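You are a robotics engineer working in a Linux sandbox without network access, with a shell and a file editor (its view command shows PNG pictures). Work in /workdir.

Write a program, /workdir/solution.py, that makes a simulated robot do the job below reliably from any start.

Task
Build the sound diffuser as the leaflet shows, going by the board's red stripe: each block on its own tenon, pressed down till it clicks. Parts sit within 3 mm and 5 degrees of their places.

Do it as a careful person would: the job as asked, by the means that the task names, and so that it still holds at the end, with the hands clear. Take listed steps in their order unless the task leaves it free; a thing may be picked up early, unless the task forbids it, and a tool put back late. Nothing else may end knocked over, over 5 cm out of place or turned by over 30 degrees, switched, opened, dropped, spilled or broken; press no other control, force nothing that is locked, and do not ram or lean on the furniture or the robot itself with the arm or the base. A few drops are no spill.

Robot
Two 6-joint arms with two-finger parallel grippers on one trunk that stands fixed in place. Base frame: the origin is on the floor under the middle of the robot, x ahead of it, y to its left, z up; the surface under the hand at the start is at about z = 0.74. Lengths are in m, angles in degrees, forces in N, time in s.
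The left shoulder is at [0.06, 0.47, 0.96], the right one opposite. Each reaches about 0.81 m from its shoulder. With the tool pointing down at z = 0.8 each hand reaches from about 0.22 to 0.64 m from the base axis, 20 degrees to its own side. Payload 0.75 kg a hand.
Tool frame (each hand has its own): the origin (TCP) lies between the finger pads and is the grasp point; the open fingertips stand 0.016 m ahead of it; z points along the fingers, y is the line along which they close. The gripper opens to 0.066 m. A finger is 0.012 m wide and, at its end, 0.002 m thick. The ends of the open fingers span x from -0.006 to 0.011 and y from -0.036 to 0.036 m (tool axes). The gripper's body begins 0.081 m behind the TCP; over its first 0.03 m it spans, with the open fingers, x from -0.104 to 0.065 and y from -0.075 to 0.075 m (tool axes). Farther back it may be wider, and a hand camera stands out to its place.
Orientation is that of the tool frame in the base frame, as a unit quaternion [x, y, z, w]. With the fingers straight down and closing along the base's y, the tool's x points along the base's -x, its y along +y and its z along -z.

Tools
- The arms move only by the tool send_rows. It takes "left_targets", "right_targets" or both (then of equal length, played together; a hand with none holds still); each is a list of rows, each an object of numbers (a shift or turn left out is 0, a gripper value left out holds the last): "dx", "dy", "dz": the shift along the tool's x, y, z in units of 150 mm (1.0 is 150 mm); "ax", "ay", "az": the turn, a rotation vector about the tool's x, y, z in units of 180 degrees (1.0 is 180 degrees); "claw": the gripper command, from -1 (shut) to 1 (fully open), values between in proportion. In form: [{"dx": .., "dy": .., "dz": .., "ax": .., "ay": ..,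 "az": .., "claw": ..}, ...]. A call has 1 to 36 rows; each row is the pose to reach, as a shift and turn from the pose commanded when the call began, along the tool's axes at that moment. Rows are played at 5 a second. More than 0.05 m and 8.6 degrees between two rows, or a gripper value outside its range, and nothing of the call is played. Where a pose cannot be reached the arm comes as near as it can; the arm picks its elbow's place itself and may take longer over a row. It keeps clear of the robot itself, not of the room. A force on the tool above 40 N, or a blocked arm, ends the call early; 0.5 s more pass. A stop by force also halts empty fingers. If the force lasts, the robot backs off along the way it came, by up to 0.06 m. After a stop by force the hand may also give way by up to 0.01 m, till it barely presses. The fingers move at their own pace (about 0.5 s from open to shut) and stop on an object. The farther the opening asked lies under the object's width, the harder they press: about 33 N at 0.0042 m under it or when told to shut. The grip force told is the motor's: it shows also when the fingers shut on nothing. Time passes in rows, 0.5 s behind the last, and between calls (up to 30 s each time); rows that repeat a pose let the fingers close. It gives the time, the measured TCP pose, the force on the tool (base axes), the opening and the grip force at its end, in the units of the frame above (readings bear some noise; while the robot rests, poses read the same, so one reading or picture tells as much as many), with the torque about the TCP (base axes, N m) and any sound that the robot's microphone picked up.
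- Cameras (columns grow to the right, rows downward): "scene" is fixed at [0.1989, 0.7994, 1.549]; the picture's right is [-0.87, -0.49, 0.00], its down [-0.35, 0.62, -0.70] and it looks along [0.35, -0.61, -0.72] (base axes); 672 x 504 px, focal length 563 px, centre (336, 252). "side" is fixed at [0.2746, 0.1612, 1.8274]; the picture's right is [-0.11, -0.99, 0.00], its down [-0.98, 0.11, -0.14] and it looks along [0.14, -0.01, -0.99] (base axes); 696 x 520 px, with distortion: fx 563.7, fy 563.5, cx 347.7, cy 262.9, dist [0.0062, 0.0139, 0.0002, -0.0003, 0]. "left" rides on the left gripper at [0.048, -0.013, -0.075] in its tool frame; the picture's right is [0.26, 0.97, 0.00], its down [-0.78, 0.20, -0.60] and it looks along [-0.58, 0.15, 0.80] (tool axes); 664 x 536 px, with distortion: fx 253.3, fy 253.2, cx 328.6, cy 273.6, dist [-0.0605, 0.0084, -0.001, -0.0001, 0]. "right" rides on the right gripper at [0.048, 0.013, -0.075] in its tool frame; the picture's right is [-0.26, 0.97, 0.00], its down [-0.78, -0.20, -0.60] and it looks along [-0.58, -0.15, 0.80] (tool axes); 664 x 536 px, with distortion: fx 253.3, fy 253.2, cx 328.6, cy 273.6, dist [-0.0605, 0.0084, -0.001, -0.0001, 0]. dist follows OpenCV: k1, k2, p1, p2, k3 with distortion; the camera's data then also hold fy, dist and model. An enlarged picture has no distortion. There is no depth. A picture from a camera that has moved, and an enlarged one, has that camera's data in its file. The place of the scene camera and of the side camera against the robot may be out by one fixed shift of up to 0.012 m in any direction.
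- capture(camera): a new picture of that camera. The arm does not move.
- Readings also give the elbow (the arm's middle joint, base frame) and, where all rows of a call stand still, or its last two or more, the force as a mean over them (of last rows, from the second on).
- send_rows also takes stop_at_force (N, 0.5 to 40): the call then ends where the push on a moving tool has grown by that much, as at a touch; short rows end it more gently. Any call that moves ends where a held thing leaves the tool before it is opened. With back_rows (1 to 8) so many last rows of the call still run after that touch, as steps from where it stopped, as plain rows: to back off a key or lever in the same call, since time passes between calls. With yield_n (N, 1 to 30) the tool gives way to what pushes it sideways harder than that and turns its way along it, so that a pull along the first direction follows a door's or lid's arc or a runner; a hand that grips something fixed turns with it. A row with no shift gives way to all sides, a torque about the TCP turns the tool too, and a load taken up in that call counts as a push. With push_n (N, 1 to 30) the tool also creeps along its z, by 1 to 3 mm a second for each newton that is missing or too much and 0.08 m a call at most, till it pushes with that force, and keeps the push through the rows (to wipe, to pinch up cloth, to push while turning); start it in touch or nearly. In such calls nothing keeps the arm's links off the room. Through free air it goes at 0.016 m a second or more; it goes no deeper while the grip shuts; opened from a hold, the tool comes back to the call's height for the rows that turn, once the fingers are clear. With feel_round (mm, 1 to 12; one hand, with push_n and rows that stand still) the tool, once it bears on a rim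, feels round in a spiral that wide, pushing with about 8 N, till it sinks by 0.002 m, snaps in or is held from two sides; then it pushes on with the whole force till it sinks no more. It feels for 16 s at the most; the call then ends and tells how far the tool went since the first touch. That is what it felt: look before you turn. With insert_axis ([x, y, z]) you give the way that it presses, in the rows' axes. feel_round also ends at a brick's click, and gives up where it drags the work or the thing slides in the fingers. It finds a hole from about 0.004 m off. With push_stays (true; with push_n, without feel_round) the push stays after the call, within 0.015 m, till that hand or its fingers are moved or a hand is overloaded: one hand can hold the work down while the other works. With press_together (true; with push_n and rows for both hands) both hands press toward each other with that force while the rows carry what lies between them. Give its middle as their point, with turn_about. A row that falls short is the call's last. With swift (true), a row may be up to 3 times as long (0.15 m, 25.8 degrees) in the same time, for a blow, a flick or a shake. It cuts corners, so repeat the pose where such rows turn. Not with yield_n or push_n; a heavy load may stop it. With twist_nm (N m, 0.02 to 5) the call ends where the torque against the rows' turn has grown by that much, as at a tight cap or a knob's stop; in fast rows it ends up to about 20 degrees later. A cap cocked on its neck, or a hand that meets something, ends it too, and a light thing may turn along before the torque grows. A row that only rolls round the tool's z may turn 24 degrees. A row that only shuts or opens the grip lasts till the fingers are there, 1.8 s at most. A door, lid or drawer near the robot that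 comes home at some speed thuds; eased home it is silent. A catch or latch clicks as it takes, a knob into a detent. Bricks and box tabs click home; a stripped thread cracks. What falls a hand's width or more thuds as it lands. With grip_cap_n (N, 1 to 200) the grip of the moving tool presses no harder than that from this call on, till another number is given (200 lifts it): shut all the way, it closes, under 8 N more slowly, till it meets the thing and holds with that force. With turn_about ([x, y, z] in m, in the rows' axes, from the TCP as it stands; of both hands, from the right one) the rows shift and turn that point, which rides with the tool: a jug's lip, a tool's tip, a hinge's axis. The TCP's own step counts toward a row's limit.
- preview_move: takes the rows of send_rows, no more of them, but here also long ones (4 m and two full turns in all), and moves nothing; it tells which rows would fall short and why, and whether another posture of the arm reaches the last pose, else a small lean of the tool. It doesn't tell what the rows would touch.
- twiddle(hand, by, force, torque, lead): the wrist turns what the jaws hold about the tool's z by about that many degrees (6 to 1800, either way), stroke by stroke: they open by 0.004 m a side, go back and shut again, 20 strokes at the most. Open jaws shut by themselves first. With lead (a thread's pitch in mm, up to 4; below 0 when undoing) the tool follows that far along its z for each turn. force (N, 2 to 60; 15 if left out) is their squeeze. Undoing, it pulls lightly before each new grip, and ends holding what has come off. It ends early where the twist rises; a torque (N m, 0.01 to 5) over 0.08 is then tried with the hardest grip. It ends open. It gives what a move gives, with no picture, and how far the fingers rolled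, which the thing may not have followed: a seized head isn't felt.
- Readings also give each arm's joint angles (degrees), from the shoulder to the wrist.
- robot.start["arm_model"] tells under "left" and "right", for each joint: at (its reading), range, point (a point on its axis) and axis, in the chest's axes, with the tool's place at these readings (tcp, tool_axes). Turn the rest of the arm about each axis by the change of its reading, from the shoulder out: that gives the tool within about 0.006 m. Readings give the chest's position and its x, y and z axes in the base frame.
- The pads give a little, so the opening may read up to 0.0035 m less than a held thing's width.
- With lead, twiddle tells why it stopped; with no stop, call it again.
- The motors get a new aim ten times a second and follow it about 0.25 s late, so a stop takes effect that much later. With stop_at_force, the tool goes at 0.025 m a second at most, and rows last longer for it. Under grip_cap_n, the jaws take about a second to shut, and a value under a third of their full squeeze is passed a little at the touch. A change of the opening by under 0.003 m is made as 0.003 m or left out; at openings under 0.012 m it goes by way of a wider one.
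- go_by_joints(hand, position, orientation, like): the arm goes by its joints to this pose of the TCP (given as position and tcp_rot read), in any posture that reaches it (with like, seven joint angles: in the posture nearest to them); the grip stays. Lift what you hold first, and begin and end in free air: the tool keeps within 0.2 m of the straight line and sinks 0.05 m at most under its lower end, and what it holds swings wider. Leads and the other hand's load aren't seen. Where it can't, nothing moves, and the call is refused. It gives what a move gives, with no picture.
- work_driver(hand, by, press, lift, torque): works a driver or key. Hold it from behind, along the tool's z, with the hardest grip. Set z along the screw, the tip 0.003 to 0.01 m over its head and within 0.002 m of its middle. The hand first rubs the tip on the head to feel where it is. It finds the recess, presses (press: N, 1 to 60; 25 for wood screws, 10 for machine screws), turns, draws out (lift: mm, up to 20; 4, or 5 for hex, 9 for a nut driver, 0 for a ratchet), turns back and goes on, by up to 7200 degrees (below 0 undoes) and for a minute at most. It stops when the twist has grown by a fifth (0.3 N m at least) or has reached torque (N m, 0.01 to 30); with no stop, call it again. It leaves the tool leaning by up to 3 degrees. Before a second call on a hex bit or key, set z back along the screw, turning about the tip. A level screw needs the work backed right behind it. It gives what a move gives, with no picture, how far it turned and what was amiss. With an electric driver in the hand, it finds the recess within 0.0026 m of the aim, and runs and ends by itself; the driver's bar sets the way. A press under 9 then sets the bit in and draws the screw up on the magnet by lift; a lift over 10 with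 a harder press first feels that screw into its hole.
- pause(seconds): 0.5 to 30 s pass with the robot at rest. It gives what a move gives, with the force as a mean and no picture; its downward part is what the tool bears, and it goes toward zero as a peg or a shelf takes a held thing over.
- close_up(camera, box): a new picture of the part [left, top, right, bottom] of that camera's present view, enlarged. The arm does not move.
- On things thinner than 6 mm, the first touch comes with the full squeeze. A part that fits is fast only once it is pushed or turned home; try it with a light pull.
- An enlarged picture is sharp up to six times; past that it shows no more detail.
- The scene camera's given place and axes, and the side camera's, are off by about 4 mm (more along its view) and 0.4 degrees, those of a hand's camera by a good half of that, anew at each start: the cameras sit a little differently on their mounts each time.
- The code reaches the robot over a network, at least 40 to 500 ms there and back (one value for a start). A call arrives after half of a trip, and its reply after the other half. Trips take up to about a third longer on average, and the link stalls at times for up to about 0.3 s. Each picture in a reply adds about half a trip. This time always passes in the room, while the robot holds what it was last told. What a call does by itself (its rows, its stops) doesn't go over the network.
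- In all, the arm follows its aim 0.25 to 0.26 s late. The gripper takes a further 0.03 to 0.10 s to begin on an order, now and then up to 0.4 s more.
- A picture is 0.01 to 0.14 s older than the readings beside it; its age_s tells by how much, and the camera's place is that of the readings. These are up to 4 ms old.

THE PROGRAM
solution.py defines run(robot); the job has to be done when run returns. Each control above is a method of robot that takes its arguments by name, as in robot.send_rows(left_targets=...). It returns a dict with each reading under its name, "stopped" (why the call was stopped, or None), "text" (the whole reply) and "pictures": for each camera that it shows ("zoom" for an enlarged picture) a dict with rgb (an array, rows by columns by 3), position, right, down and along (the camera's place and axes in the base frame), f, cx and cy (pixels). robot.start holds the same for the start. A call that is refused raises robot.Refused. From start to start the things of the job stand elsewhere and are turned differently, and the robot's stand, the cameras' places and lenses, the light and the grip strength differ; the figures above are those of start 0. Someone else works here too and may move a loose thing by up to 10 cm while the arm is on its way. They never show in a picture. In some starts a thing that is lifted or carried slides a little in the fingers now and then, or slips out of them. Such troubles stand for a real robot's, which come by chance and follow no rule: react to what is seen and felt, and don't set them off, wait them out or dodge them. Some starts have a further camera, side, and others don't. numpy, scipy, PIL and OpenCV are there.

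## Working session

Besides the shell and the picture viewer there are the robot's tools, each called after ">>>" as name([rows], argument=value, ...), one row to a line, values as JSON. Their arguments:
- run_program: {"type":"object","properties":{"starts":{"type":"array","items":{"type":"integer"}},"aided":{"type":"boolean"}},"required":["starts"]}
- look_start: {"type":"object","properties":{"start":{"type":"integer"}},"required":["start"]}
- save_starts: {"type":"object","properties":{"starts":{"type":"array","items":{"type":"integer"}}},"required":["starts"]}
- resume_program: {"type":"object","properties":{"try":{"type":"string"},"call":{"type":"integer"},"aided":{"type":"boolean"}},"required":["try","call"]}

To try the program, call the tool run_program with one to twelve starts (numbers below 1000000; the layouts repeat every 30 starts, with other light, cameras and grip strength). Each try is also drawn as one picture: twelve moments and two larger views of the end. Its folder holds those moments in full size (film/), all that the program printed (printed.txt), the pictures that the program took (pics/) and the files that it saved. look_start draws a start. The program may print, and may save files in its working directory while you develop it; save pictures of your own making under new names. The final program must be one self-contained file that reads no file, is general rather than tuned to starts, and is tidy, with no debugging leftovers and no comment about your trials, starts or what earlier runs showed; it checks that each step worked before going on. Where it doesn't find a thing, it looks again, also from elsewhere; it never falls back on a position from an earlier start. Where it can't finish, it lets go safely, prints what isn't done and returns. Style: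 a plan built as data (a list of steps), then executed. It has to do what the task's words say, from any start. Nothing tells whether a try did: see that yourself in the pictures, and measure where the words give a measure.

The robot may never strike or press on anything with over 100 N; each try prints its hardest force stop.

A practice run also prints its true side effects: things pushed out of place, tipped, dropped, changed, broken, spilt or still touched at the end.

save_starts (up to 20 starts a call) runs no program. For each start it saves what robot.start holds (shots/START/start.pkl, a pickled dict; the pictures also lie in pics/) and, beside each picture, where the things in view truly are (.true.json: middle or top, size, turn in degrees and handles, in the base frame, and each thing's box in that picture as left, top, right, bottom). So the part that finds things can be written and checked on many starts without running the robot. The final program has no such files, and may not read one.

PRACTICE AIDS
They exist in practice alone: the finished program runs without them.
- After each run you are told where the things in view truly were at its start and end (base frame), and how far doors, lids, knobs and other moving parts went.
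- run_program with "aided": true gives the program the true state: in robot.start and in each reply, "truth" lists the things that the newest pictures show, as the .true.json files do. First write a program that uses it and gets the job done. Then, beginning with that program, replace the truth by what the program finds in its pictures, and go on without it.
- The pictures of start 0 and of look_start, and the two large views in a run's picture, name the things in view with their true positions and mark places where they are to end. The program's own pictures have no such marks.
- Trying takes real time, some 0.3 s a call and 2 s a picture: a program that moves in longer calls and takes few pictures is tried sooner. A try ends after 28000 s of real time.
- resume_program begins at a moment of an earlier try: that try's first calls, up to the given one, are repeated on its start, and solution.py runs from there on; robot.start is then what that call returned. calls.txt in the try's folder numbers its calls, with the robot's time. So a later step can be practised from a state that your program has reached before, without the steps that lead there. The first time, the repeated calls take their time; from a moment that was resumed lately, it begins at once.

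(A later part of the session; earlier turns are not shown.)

>>> run_program(starts=[93,94,95,96,98,99,100,101,102,103,104,105], aided=true)

```text
start 93: the program ran to its end; ended at 1058 s after 894 calls; force stops 0; side effects: none; picture: runs/020_start93/film.png
truly, at the start (base frame, m): diffuser board middle [0.561, 0.236, 0.756], turned 106.0 degrees; low block middle [0.451, 0.585, 0.756], turned -91.0 degrees; low block middle [0.457, 0.017, 0.756], turned -90.0 degrees; low block middle [0.449, 0.51, 0.756], turned -91.0 degrees; low block middle [0.383, -0.113, 0.752], turned 155.0 degrees; low block middle [0.448, 0.439, 0.756], turned -91.0 degrees; short block middle [0.458, -0.128, 0.768], turned -90.0 degrees; short block middle [0.517, 0.582, 0.768], turned -91.0 degrees; short block middle [0.524, 0.015, 0.768], turned -90.0 degrees; short block middle [0.516, 0.511, 0.768], turned -91.0 degrees; medium block middle [0.524, -0.054, 0.78], turned -90.0 degrees; medium block middle [0.515, 0.439, 0.78], turned -91.0 degrees; medium block middle [0.525, -0.127, 0.78], turned -90.0 degrees; medium block middle [0.584, 0.58, 0.78], turned -91.0 degrees; medium block middle [0.591, 0.016, 0.78], turned -90.0 degrees; tall block middle [0.583, 0.51, 0.792], turned -91.0 degrees
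truly, at the end (base frame, m): diffuser board middle [0.365, 0.221, 0.756], turned 107.0 degrees; low block middle [0.266, 0.268, 0.774], turned -163.0 degrees; low block middle [0.383, 0.266, 0.774], turned -73.0 degrees; low block middle [0.346, 0.138, 0.774], turned -163.0 degrees; low block middle [0.43, 0.242, 0.774], turned -73.0 degrees; low block middle [0.37, 0.184, 0.774], turned -73.0 degrees; short block middle [0.381, 0.149, 0.786], turned -73.0 degrees; short block middle [0.288, 0.198, 0.786], turned -163.0 degrees; short block middle [0.441, 0.206, 0.786], turned 108.0 degrees; short block middle [0.302, 0.279, 0.786], turned -72.0 degrees; medium block middle [0.348, 0.255, 0.798], turned 17.0 degrees; medium block middle [0.31, 0.127, 0.798], turned -163.0 degrees; medium block middle [0.405, 0.195, 0.798], turned -73.0 degrees; medium block middle [0.324, 0.209, 0.798], turned -74.0 degrees; medium block middle [0.408, 0.312, 0.798], turned 16.0 degrees; tall block middle [0.335, 0.173, 0.81], turned -163.0 degrees
All blocks are fitted and have clicked.

start 94: the program ran to its end; ended at 1185 s after 888 calls; force stops 0; side effects: none; picture: runs/020_start94/film.png
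truly, at the start (base frame, m): diffuser board middle [0.512, 0.17, 0.756], turned -90.0 degrees; low block middle [0.443, 0.506, 0.756], turned -85.0 degrees; low block middle [0.455, -0.016, 0.756], turned -88.0 degrees; low block middle [0.449, 0.431, 0.756], turned -85.0 degrees; low block middle [0.442, -0.107, 0.756], turned 91.0 degrees; low block middle [0.455, 0.361, 0.756], turned -85.0 degrees; short block middle [0.389, -0.14, 0.757], turned 112.0 degrees; short block middle [0.509, 0.51, 0.768], turned -85.0 degrees; short block middle [0.522, -0.015, 0.768], turned -88.0 degrees; short block middle [0.516, 0.44, 0.768], turned -85.0 degrees; medium block middle [0.524, -0.084, 0.78], turned -88.0 degrees; medium block middle [0.522, 0.368, 0.78], turned -85.0 degrees; medium block middle [0.527, -0.157, 0.78], turned -88.0 degrees; medium block middle [0.576, 0.516, 0.78], turned -85.0 degrees; medium block middle [0.589, -0.013, 0.78], turned -88.0 degrees; tall block middle [0.582, 0.446, 0.792], turned -85.0 degrees
truly, at the end (base frame, m): diffuser board middle [0.335, 0.186, 0.756], turned -90.0 degrees; low block middle [0.415, 0.112, 0.774], turned -90.0 degrees; low block middle [0.267, 0.186, 0.774], turned -91.0 degrees; low block middle [0.378, 0.26, 0.774], turned -90.0 degrees; low block middle [0.304, 0.149, 0.774], turned 90.0 degrees; low block middle [0.341, 0.223, 0.774], turned -90.0 degrees; short block middle [0.341, 0.26, 0.786], turned 90.0 degrees; short block middle [0.415, 0.186, 0.786], turned -90.0 degrees; short block middle [0.267, 0.223, 0.786], turned -180.0 degrees; short block middle [0.378, 0.112, 0.786], turned -90.0 degrees; medium block middle [0.341, 0.149, 0.798], turned 0.0 degrees; medium block middle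 [0.415, 0.26, 0.798], turned -89.0 degrees; medium block middle [0.304, 0.223, 0.798], turned -90.0 degrees; medium block middle [0.378, 0.186, 0.798], turned -90.0 degrees; medium block middle [0.267, 0.112, 0.798], turned -180.0 degrees; tall block middle [0.415, 0.149, 0.81], turned 0.0 degrees
All blocks are fitted and have clicked.

start 95: the program ran to its end; ended at 1349 s after 1010 calls; force stops 0; side effects: none; picture: runs/020_start95/film.png
truly, at the start (base frame, m): diffuser board middle [0.557, 0.129, 0.756], turned -86.0 degrees; low block middle [0.449, 0.487, 0.756], turned -91.0 degrees; low block middle [0.47, -0.073, 0.756], turned -90.0 degrees; low block middle [0.448, 0.412, 0.756], turned -91.0 degrees; low block middle [0.336, -0.211, 0.752], turned 63.0 degrees; low block middle [0.447, 0.341, 0.756], turned -91.0 degrees; short block middle [0.264, -0.22, 0.757], turned -103.0 degrees; short block middle [0.516, 0.485, 0.768], turned -91.0 degrees; short block middle [0.537, -0.075, 0.768], turned -90.0 degrees; short block middle [0.515, 0.414, 0.768], turned -91.0 degrees; medium block middle [0.537, -0.144, 0.78], turned -90.0 degrees; medium block middle [0.514, 0.342, 0.78], turned -91.0 degrees; medium block middle [0.537, -0.217, 0.78], turned -90.0 degrees; medium block middle [0.583, 0.483, 0.78], turned -91.0 degrees; medium block middle [0.604, -0.075, 0.78], turned -90.0 degrees; tall block middle [0.582, 0.413, 0.792], turned -91.0 degrees
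truly, at the end (base frame, m): diffuser board middle [0.302, 0.165, 0.756], turned -85.0 degrees; low block middle [0.388, 0.098, 0.774], turned -85.0 degrees; low block middle [0.234, 0.159, 0.774], turned -85.0 degrees; low block middle [0.339, 0.242, 0.774], turned -85.0 degrees; low block middle [0.275, 0.125, 0.774], turned 94.0 degrees; low block middle [0.305, 0.202, 0.774], turned -85.0 degrees; short block middle [0.302, 0.239, 0.786], turned 95.0 degrees; short block middle [0.382, 0.172, 0.786], turned -175.0 degrees; short block middle [0.231, 0.196, 0.786], turned -85.0 degrees; short block middle [0.352, 0.095, 0.786], turned 5.0 degrees; medium block middle [0.268, 0.199, 0.798], turned -84.0 degrees; medium block middle [0.375, 0.246, 0.798], turned -86.0 degrees; medium block middle [0.311, 0.129, 0.798], turned 5.0 degrees; medium block middle [0.345, 0.169, 0.798], turned -175.0 degrees; medium block middle [0.241, 0.085, 0.798], turned 7.0 degrees; tall block middle [0.385, 0.135, 0.81], turned -85.0 degrees
fit the teal block in row 2, column 5: the block has not gone onto its tenon
fit the teal block in row 5, column 2: the block cannot be lined up with its tenon
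fit the orange block in row 2, column 3: the block did not click
fit the black block in row 2, column 2: stopped in row 6 (left hand): the held thing left the tool; the commanded pose is now the measured one
All blocks are fitted and have clicked.

start 96: the program ran to its end; ended at 1143 s after 894 calls; force stops 0; side effects: none; picture: runs/020_start96/film.png
truly, at the start (base frame, m): diffuser board middle [0.57, 0.232, 0.756], turned 102.0 degrees; low block middle [0.47, 0.585, 0.756], turned -91.0 degrees; low block middle [0.47, 0.027, 0.756], turned -90.0 degrees; low block middle [0.469, 0.51, 0.756], turned -91.0 degrees; low block middle [0.47, -0.045, 0.756], turned -90.0 degrees; low block middle [0.468, 0.439, 0.756], turned -91.0 degrees; short block middle [0.304, -0.068, 0.757], turned -98.0 degrees; short block middle [0.537, 0.583, 0.768], turned -91.0 degrees; short block middle [0.537, 0.025, 0.768], turned -90.0 degrees; short block middle [0.536, 0.512, 0.768], turned -91.0 degrees; medium block middle [0.537, -0.044, 0.78], turned -90.0 degrees; medium block middle [0.535, 0.44, 0.78], turned -91.0 degrees; medium block middle [0.537, -0.117, 0.78], turned -90.0 degrees; medium block middle [0.604, 0.582, 0.78], turned -91.0 degrees; medium block middle [0.604, 0.025, 0.78], turned -90.0 degrees; tall block middle [0.603, 0.512, 0.792], turned -91.0 degrees
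truly, at the end (base frame, m): diffuser board middle [0.374, 0.232, 0.756], turned 104.0 degrees; low block middle [0.279, 0.285, 0.774], turned 103.0 degrees; low block middle [0.395, 0.276, 0.774], turned 104.0 degrees; low block middle [0.35, 0.15, 0.774], turned -167.0 degrees; low block middle [0.44, 0.248, 0.774], turned 14.0 degrees; low block middle [0.377, 0.195, 0.774], turned -76.0 degrees; short block middle [0.386, 0.159, 0.786], turned -166.0 degrees; short block middle [0.296, 0.213, 0.786], turned -166.0 degrees; short block middle [0.449, 0.212, 0.786], turned -166.0 degrees; short block middle [0.315, 0.294, 0.786], turned -76.0 degrees; medium block middle [0.359, 0.267, 0.798], turned 14.0 degrees; medium block middle [0.314, 0.142, 0.798], turned -166.0 degrees; medium block middle [0.413, 0.204, 0.798], turned -77.0 degrees; medium block middle [0.332, 0.222, 0.798], turned -76.0 degrees; medium block middle [0.423, 0.32, 0.798], turned -166.0 degrees; tall block middle [0.341, 0.186, 0.81], turned -166.0 degrees
fit the black block in row 4, column 3: stopped in row 4 (right hand): the held thing left the tool; the commanded pose is now the measured one
fit the black block in row 4, column 3: the black block is not where it was
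fit the black block in row 5, column 1: stopped in row 4 (right hand): the held thing left the tool; the commanded pose is now the measured one
All blocks are fitted and have clicked.

start 98: the program ran to its end; ended at 1047 s after 838 calls; force stops 0; side effects: none; picture: runs/020_start98/film.png
truly, at the start (base frame, m): diffuser board middle [0.515, 0.218, 0.756], turned -93.0 degrees; low block middle [0.44, 0.557, 0.756], turned -91.0 degrees; low block middle [0.47, 0.027, 0.756], turned -90.0 degrees; low block middle [0.439, 0.483, 0.756], turned -91.0 degrees; low block middle [0.321, -0.062, 0.752], turned -123.0 degrees; low block middle [0.438, 0.411, 0.756], turned -91.0 degrees; short block middle [0.466, -0.14, 0.761], turned 4.0 degrees; short block middle [0.507, 0.555, 0.768], turned -91.0 degrees; short block middle [0.537, 0.025, 0.768], turned -90.0 degrees; short block middle [0.506, 0.484, 0.768], turned -91.0 degrees; medium block middle [0.537, -0.044, 0.78], turned -90.0 degrees; medium block middle [0.505, 0.412, 0.78], turned -91.0 degrees; medium block middle [0.537, -0.117, 0.78], turned -90.0 degrees; medium block middle [0.574, 0.554, 0.78], turned -91.0 degrees; medium block middle [0.604, 0.025, 0.78], turned -90.0 degrees; tall block middle [0.573, 0.484, 0.792], turned -91.0 degrees
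truly, at the end (base frame, m): diffuser board middle [0.359, 0.223, 0.756], turned -93.0 degrees; low block middle [0.436, 0.145, 0.774], turned -93.0 degrees; low block middle [0.291, 0.226, 0.774], turned 177.0 degrees; low block middle [0.406, 0.294, 0.774], turned -93.0 degrees; low block middle [0.327, 0.187, 0.774], turned 177.0 degrees; low block middle [0.367, 0.259, 0.774], turned -93.0 degrees; short block middle [0.369, 0.296, 0.786], turned 86.0 degrees; short block middle [0.439, 0.219, 0.786], turned -93.0 degrees; short block middle [0.293, 0.263, 0.786], turned 87.0 degrees; short block middle [0.399, 0.147, 0.786], turned -93.0 degrees; medium block middle [0.364, 0.185, 0.798], turned -3.0 degrees; medium block middle [0.443, 0.293, 0.798], turned -92.0 degrees; medium block middle [0.33, 0.261, 0.798], turned -93.0 degrees; medium block middle [0.402, 0.221, 0.798], turned -93.0 degrees; medium block middle [0.288, 0.152, 0.798], turned 87.0 degrees; tall block middle [0.404, 0.257, 0.81], turned -92.0 degrees
draw the board into reach: the board is not where it was
All blocks are fitted and have clicked.

start 99: the program ran to its end; ended at 1300 s after 931 calls; force stops 0; side effects: none; picture: runs/020_start99/film.png
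truly, at the start (base frame, m): diffuser board middle [0.559, 0.221, 0.756], turned 103.0 degrees; low block middle [0.441, 0.57, 0.756], turned -87.0 degrees; low block middle [0.47, 0.027, 0.756], turned -90.0 degrees; low block middle [0.445, 0.495, 0.756], turned -87.0 degrees; low block middle [0.47, -0.045, 0.756], turned -90.0 degrees; low block middle [0.449, 0.424, 0.756], turned -87.0 degrees; short block middle [0.282, -0.039, 0.757], turned -38.0 degrees; short block middle [0.508, 0.572, 0.768], turned -87.0 degrees; short block middle [0.537, 0.025, 0.768], turned -90.0 degrees; short block middle [0.512, 0.502, 0.768], turned -87.0 degrees; medium block middle [0.537, -0.044, 0.78], turned -90.0 degrees; medium block middle [0.516, 0.429, 0.78], turned -87.0 degrees; medium block middle [0.537, -0.117, 0.78], turned -90.0 degrees; medium block middle [0.575, 0.576, 0.78], turned -87.0 degrees; medium block middle [0.604, 0.025, 0.78], turned -90.0 degrees; tall block middle [0.579, 0.506, 0.792], turned -87.0 degrees
truly, at the end (base frame, m): diffuser board middle [0.357, 0.228, 0.756], turned 104.0 degrees; low block middle [0.333, 0.145, 0.774], turned -166.0 degrees; low block middle [0.423, 0.244, 0.774], turned 13.0 degrees; low block middle [0.261, 0.28, 0.774], turned -166.0 degrees; low block middle [0.378, 0.271, 0.774], turned 15.0 degrees; low block middle [0.36, 0.19, 0.774], turned -166.0 degrees; short block middle [0.369, 0.154, 0.786], turned 14.0 degrees; short block middle [0.279, 0.208, 0.786], turned -166.0 degrees; short block middle [0.432, 0.208, 0.786], turned 104.0 degrees; short block middle [0.297, 0.289, 0.786], turned -76.0 degrees; medium block middle [0.396, 0.199, 0.798], turned -76.0 degrees; medium block middle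 [0.297, 0.136, 0.798], turned -166.0 degrees; medium block middle [0.342, 0.262, 0.798], turned -76.0 degrees; medium block middle [0.315, 0.217, 0.798], turned -166.0 degrees; medium block middle [0.405, 0.316, 0.798], turned 14.0 degrees; tall block middle [0.27, 0.244, 0.81], turned 104.0 degrees
fit the orange block in row 2, column 3: stopped in row 5 (left hand): the held thing left the tool; the commanded pose is now the measured one
fit the black block in row 1, column 4: stopped in row 4 (left hand): the held thing left the tool; the commanded pose is now the measured one
fit the black block in row 3, column 5: stopped in row 4 (left hand): the held thing left the tool; the commanded pose is now the measured one
All blocks are fitted and have clicked.

start 100: the program ran to its end; ended at 524 s after 413 calls; force stops 0; side effects: none; picture: runs/020_start100/film.png
truly, at the start (base frame, m): diffuser board middle [0.527, 0.225, 0.756], turned 4.0 degrees; low block middle [0.446, 0.577, 0.756], turned -87.0 degrees; low block middle [0.457, 0.005, 0.756], turned -78.0 degrees; low block middle [0.45, 0.502, 0.756], turned -87.0 degrees; low block middle [0.472, -0.066, 0.756], turned -78.0 degrees; low block middle [0.453, 0.431, 0.756], turned -87.0 degrees; short block middle [0.394, -0.152, 0.757], turned -12.0 degrees; short block middle [0.513, 0.579, 0.768], turned -87.0 degrees; short block middle [0.523, 0.017, 0.768], turned -78.0 degrees; short block middle [0.517, 0.508, 0.768], turned -87.0 degrees; medium block middle [0.537, -0.051, 0.78], turned -78.0 degrees; medium block middle [0.52, 0.436, 0.78], turned -87.0 degrees; medium block middle [0.553, -0.122, 0.78], turned -78.0 degrees; medium block middle [0.58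, 0.581, 0.78], turned -87.0 degrees; medium block middle [0.589, 0.031, 0.78], turned -78.0 degrees; tall block middle [0.584, 0.511, 0.792], turned -87.0 degrees
truly, at the end (base frame, m): diffuser board middle [0.363, 0.224, 0.756], turned 4.0 degrees; low block middle [0.326, 0.227, 0.774], turned -176.0 degrees; low block middle [0.402, 0.195, 0.774], turned 4.0 degrees; low block middle [0.431, 0.309, 0.774], turned -86.0 degrees; low block middle [0.368, 0.156, 0.774], turned 4.0 degrees; low block middle [0.286, 0.261, 0.774], turned -176.0 degrees; short block middle [0.394, -0.152, 0.757], turned -12.0 degrees; short block middle [0.357, 0.304, 0.786], turned -86.0 degrees; short block middle [0.289, 0.224, 0.786], turned -176.0 degrees; short block middle [0.434, 0.272, 0.786], turned -176.0 degrees; medium block middle [0.537, -0.051, 0.78], turned -78.0 degrees; medium block middle [0.52, 0.436, 0.78], turned -87.0 degrees; medium block middle [0.553, -0.122, 0.78], turned -78.0 degrees; medium block middle [0.58, 0.581, 0.78], turned -87.0 degrees; medium block middle [0.589, 0.031, 0.78], turned -78.0 degrees; tall block middle [0.584, 0.511, 0.792], turned -87.0 degrees
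fit the cream block in row 4, column 4: the cream block is not where it was
fit the teal block in row 5, column 2: no teal block can be brought within reach
fit the teal block in row 5, column 2: no teal block can be brought within reach
fit the teal block in row 5, column 2: no teal block can be brought within reach
fit the teal block in row 5, column 2: no teal block can be brought within reach
fit the teal block in row 5, column 2: no teal block can be brought within reach
fit the teal block in row 5, column 2: no teal block can be brought within reach
Not done: fit the teal block in row 5, column 2; fit the orange block in row 1, column 1; fit the orange block in row 2, column 3; fit the orange block in row 3, column 4; fit the orange block in row 4, column 2; fit the orange block in row 5, column 5; fit the black block in row 1, column 4; fit the black block in row 2, column 2; fit the black block in row 3, column 5; fit the black block in row 4, column 3; fit the black block in row 5, column 1; check the finished diffuser

start 101: the program ran to its end; ended at 1310 s after 866 calls; force stops 0; side effects: none; picture: runs/020_start101/film.png
truly, at the start (base frame, m): diffuser board middle [0.525, 0.214, 0.756], turned -83.0 degrees; low block middle [0.438, 0.555, 0.756], turned -88.0 degrees; low block middle [0.47, 0.027, 0.756], turned -90.0 degrees; low block middle [0.441, 0.48, 0.756], turned -88.0 degrees; low block middle [0.47, -0.045, 0.756], turned -90.0 degrees; low block middle [0.444, 0.409, 0.756], turned -88.0 degrees; short block middle [0.387, -0.147, 0.757], turned -124.0 degrees; short block middle [0.505, 0.556, 0.768], turned -88.0 degrees; short block middle [0.537, 0.025, 0.768], turned -90.0 degrees; short block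 middle [0.508, 0.485, 0.768], turned -88.0 degrees; medium block middle [0.537, -0.044, 0.78], turned -90.0 degrees; medium block middle [0.511, 0.413, 0.78], turned -88.0 degrees; medium block middle [0.537, -0.117, 0.78], turned -90.0 degrees; medium block middle [0.572, 0.558, 0.78], turned -88.0 degrees; medium block middle [0.604, 0.025, 0.78], turned -90.0 degrees; tall block middle [0.575, 0.488, 0.792], turned -88.0 degrees
truly, at the end (base frame, m): diffuser board middle [0.351, 0.213, 0.756], turned -83.0 degrees; low block middle [0.439, 0.149, 0.774], turned -83.0 degrees; low block middle [0.324, 0.173, 0.774], turned -84.0 degrees; low block middle [0.385, 0.292, 0.774], turned -84.0 degrees; low block middle [0.283, 0.206, 0.774], turned -84.0 degrees; low block middle [0.353, 0.251, 0.774], turned -173.0 degrees; short block middle [0.348, 0.288, 0.786], turned 97.0 degrees; short block middle [0.43, 0.223, 0.786], turned -83.0 degrees; short block middle [0.279, 0.242, 0.786], turned 97.0 degrees; short block middle [0.402, 0.145, 0.786], turned -83.0 degrees; medium block middle [0.316, 0.247, 0.798], turned -84.0 degrees; medium block middle [0.422, 0.296, 0.798], turned -84.0 degrees; medium block middle [0.361, 0.177, 0.798], turned 7.0 degrees; medium block middle [0.394, 0.218, 0.798], turned -173.0 degrees; medium block middle [0.292, 0.132, 0.798], turned 97.0 degrees; tall block middle [0.435, 0.186, 0.81], turned -173.0 degrees
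fit the cream block in row 5, column 3: the cream block is not where it was
All blocks are fitted and have clicked.

start 102: the program ran to its end; ended at 1143 s after 761 calls; force stops 0; side effects: none; picture: runs/020_start102/film.png
truly, at the start (base frame, m): diffuser board middle [0.575, 0.125, 0.756], turned -97.0 degrees; low block middle [0.448, 0.469, 0.756], turned -83.0 degrees; low block middle [0.47, -0.073, 0.756], turned -90.0 degrees; low block middle [0.456, 0.395, 0.756], turned -83.0 degrees; low block middle [0.443, -0.163, 0.756], turned 87.0 degrees; low block middle [0.464, 0.324, 0.756], turned -83.0 degrees; short block middle [0.324, -0.176, 0.757], turned -147.0 degrees; short block middle [0.514, 0.476, 0.768], turned -83.0 degrees; short block middle [0.537, -0.075, 0.768], turned -90.0 degrees; short block middle [0.522, 0.405, 0.768], turned -83.0 degrees; medium block middle [0.537, -0.144, 0.78], turned -90.0 degrees; medium block middle [0.531, 0.333, 0.78], turned -83.0 degrees; medium block middle [0.537, -0.217, 0.78], turned -90.0 degrees; medium block middle [0.581, 0.483, 0.78], turned -83.0 degrees; medium block middle [0.604, -0.075, 0.78], turned -90.0 degrees; tall block middle [0.589, 0.413, 0.792], turned -83.0 degrees
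truly, at the end (base frame, m): diffuser board middle [0.31, 0.158, 0.756], turned -97.0 degrees; low block middle [0.361, 0.226, 0.774], turned -97.0 degrees; low block middle [0.242, 0.166, 0.774], turned -98.0 degrees; low block middle [0.38, 0.075, 0.774], turned -7.0 degrees; low block middle [0.275, 0.125, 0.774], turned 83.0 degrees; low block middle [0.32, 0.194, 0.774], turned -97.0 degrees; short block middle [0.325, 0.231, 0.786], turned 83.0 degrees; short block middle [0.389, 0.148, 0.786], turned -97.0 degrees; short block middle [0.332, 0.138, 0.785], turned -129.0 degrees; short block middle [0.344, 0.079, 0.786], turned -97.0 degrees; medium block middle [0.537, -0.144, 0.78], turned -90.0 degrees; medium block middle [0.531, 0.333, 0.78], turned -83.0 degrees; medium block middle [0.537, -0.217, 0.78], turned -90.0 degrees; medium block middle [0.581, 0.483, 0.78], turned -83.0 degrees; medium block middle [0.604, -0.075, 0.78], turned -90.0 degrees; tall block middle [0.589, 0.413, 0.792], turned -83.0 degrees
fit the teal block in row 5, column 2: stopped in row 8 (left hand): the held thing left the tool; the commanded pose is now the measured one
fit the teal block in row 5, column 2: no teal block is in sight
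fit the teal block in row 5, column 2: no teal block is in sight
fit the teal block in row 5, column 2: no teal block is in sight
fit the teal block in row 5, column 2: no teal block is in sight
fit the teal block in row 5, column 2: no teal block is in sight
Not done: fit the teal block in row 5, column 2; fit the orange block in row 1, column 1; fit the orange block in row 2, column 3; fit the orange block in row 3, column 4; fit the orange block in row 4, column 2; fit the orange block in row 5, column 5; fit the black block in row 1, column 4; fit the black block in row 2, column 2; fit the black block in row 3, column 5; fit the black block in row 4, column 3; fit the black block in row 5, column 1; check the finished diffuser

start 103: the program ran to its end; ended at 1073 s after 880 calls; force stops 0; side effects: none; picture: runs/020_start103/film.png
truly, at the start (base frame, m): diffuser board middle [0.575, 0.128, 0.756], turned -106.0 degrees; low block middle [0.464, 0.487, 0.756], turned -92.0 degrees; low block middle [0.47, -0.073, 0.756], turned -90.0 degrees; low block middle [0.462, 0.412, 0.756], turned -92.0 degrees; low block middle [0.47, -0.145, 0.756], turned -90.0 degrees; low block middle [0.46, 0.341, 0.756], turned -92.0 degrees; short block middle [0.332, -0.192, 0.757], turned -31.0 degrees; short block middle [0.531, 0.484, 0.768], turned -92.0 degrees; short block middle [0.537, -0.075, 0.768], turned -90.0 degrees; short block middle [0.529, 0.413, 0.768], turned -92.0 degrees; medium block middle [0.537, -0.144, 0.78], turned -90.0 degrees; medium block middle [0.527, 0.341, 0.78], turned -92.0 degrees; medium block middle [0.537, -0.217, 0.78], turned -90.0 degrees; medium block middle [0.598, 0.481, 0.78], turned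 -92.0 degrees; medium block middle [0.604, -0.075, 0.78], turned -90.0 degrees; tall block middle [0.596, 0.411, 0.792], turned -92.0 degrees
truly, at the end (base frame, m): diffuser board middle [0.343, 0.185, 0.756], turned -104.0 degrees; low block middle [0.402, 0.094, 0.774], turned 166.0 degrees; low block middle [0.304, 0.157, 0.774], turned -14.0 degrees; low block middle [0.403, 0.247, 0.774], turned -104.0 degrees; low block middle [0.277, 0.202, 0.774], turned -105.0 degrees; low block middle [0.358, 0.22, 0.774], turned -104.0 degrees; short block middle [0.367, 0.256, 0.786], turned 76.0 degrees; short block middle [0.421, 0.166, 0.786], turned -104.0 degrees; short block middle [0.286, 0.238, 0.786], turned -105.0 degrees; short block middle [0.366, 0.103, 0.786], turned -104.0 degrees; medium block middle [0.34, 0.148, 0.798], turned -15.0 degrees; medium block middle [0.439, 0.237, 0.798], turned -105.0 degrees; medium block middle [0.322, 0.229, 0.798], turned -14.0 degrees; medium block middle [0.385, 0.175, 0.798], turned -104.0 degrees; medium block middle [0.259, 0.131, 0.798], turned -13.0 degrees; tall block middle [0.411, 0.13, 0.81], turned -14.0 degrees
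All blocks are fitted and have clicked.

start 104: the program ran to its end; ended at 1051 s after 832 calls; force stops 0; side effects: none; picture: runs/020_start104/film.png
truly, at the start (base frame, m): diffuser board middle [0.541, 0.231, 0.756], turned -95.0 degrees; low block middle [0.463, 0.585, 0.756], turned -95.0 degrees; low block middle [0.47, 0.027, 0.756], turned -90.0 degrees; low block middle [0.457, 0.51, 0.756], turned -95.0 degrees; low block middle [0.338, -0.081, 0.752], turned 5.0 degrees; low block middle [0.451, 0.439, 0.756], turned -95.0 degrees; short block middle [0.453, -0.116, 0.761], turned 87.0 degrees; short block middle [0.53, 0.578, 0.768], turned -95.0 degrees; short block middle [0.537, 0.025, 0.768], turned -90.0 degrees; short block middle [0.524, 0.507, 0.768], turned -95.0 degrees; medium block middle [0.537, -0.044, 0.78], turned -90.0 degrees; medium block middle [0.518, 0.435, 0.78], turned -95.0 degrees; medium block middle [0.537, -0.117, 0.78], turned -90.0 degrees; medium block middle [0.596, 0.572, 0.78], turned -95.0 degrees; medium block middle [0.604, 0.025, 0.78], turned -90.0 degrees; tall block middle [0.591, 0.502, 0.792], turned -95.0 degrees
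truly, at the end (base frame, m): diffuser board middle [0.354, 0.233, 0.756], turned -95.0 degrees; low block middle [0.427, 0.153, 0.774], turned -5.0 degrees; low block middle [0.287, 0.239, 0.774], turned 175.0 degrees; low block middle [0.404, 0.303, 0.774], turned -95.0 degrees; low block middle [0.32, 0.199, 0.774], turned -5.0 degrees; low block middle [0.364, 0.27, 0.774], turned -95.0 degrees; short block middle [0.367, 0.307, 0.786], turned 85.0 degrees; short block middle [0.434, 0.226, 0.786], turned -95.0 degrees; short block middle [0.29, 0.276, 0.786], turned 175.0 degrees; short block middle [0.391, 0.156, 0.786], turned -95.0 degrees; medium block middle [0.357, 0.196, 0.798], turned -6.0 degrees; medium block middle [0.441, 0.3, 0.798], turned -96.0 degrees; medium block middle [0.327, 0.273, 0.798], turned -95.0 degrees; medium block middle [0.397, 0.23, 0.798], turned -95.0 degrees; medium block middle [0.28, 0.166, 0.798], turned 85.0 degrees; tall block middle [0.431, 0.189, 0.81], turned 175.0 degrees
All blocks are fitted and have clicked.

start 105: the program ran to its end; ended at 1673 s after 983 calls; force stops 0; side effects: none; picture: runs/020_start105/film.png
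truly, at the start (base frame, m): diffuser board middle [0.544, 0.131, 0.756], turned -88.0 degrees; low block middle [0.457, 0.475, 0.756], turned -90.0 degrees; low block middle [0.446, -0.062, 0.756], turned -86.0 degrees; low block middle [0.457, 0.4, 0.756], turned -90.0 degrees; low block middle [0.45, -0.133, 0.756], turned -86.0 degrees; low block middle [0.458, 0.329, 0.756], turned -90.0 degrees; short block middle [0.432, -0.186, 0.761], turned -106.0 degrees; short block middle [0.524, 0.474, 0.768], turned -90.0 degrees; short block middle [0.512, -0.059, 0.768], turned -86.0 degrees; short block middle [0.524, 0.403, 0.768], turned -90.0 degrees; medium block middle [0.517, -0.128, 0.78], turned -86.0 degrees; medium block middle [0.525, 0.331, 0.78], turned -90.0 degrees; medium block middle [0.521, -0.201, 0.78], turned -86.0 degrees; medium block middle [0.591, 0.474, 0.78], turned -90.0 degrees; medium block middle [0.579, -0.055, 0.78], turned -86.0 degrees; tall block middle [0.591, 0.404, 0.792], turned -90.0 degrees
truly, at the end (base frame, m): diffuser board middle [0.312, 0.157, 0.756], turned -88.0 degrees; low block middle [0.395, 0.086, 0.774], turned -88.0 degrees; low block middle [0.282, 0.119, 0.774], turned -89.0 degrees; low block middle [0.353, 0.232, 0.774], turned -88.0 degrees; low block middle [0.244, 0.155, 0.774], turned -178.0 degrees; low block middle [0.317, 0.194, 0.774], turned -179.0 degrees; short block middle [0.316, 0.231, 0.786], turned 92.0 degrees; short block middle [0.392, 0.16, 0.786], turned -88.0 degrees; short block middle [0.243, 0.192, 0.786], turned -88.0 degrees; short block middle [0.358, 0.084, 0.786], turned -88.0 degrees; medium block middle [0.319, 0.12, 0.798], turned 3.0 degrees; medium block middle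 [0.39, 0.234, 0.798], turned -89.0 degrees; medium block middle [0.28, 0.193, 0.798], turned -88.0 degrees; medium block middle [0.355, 0.158, 0.798], turned -178.0 degrees; medium block middle [0.247, 0.081, 0.798], turned -178.0 degrees; tall block middle [0.393, 0.123, 0.81], turned -88.0 degrees
fit the orange block in row 5, column 5: stopped in row 6 (left hand): the held thing left the tool; the commanded pose is now the measured one
All blocks are fitted and have clicked.
```

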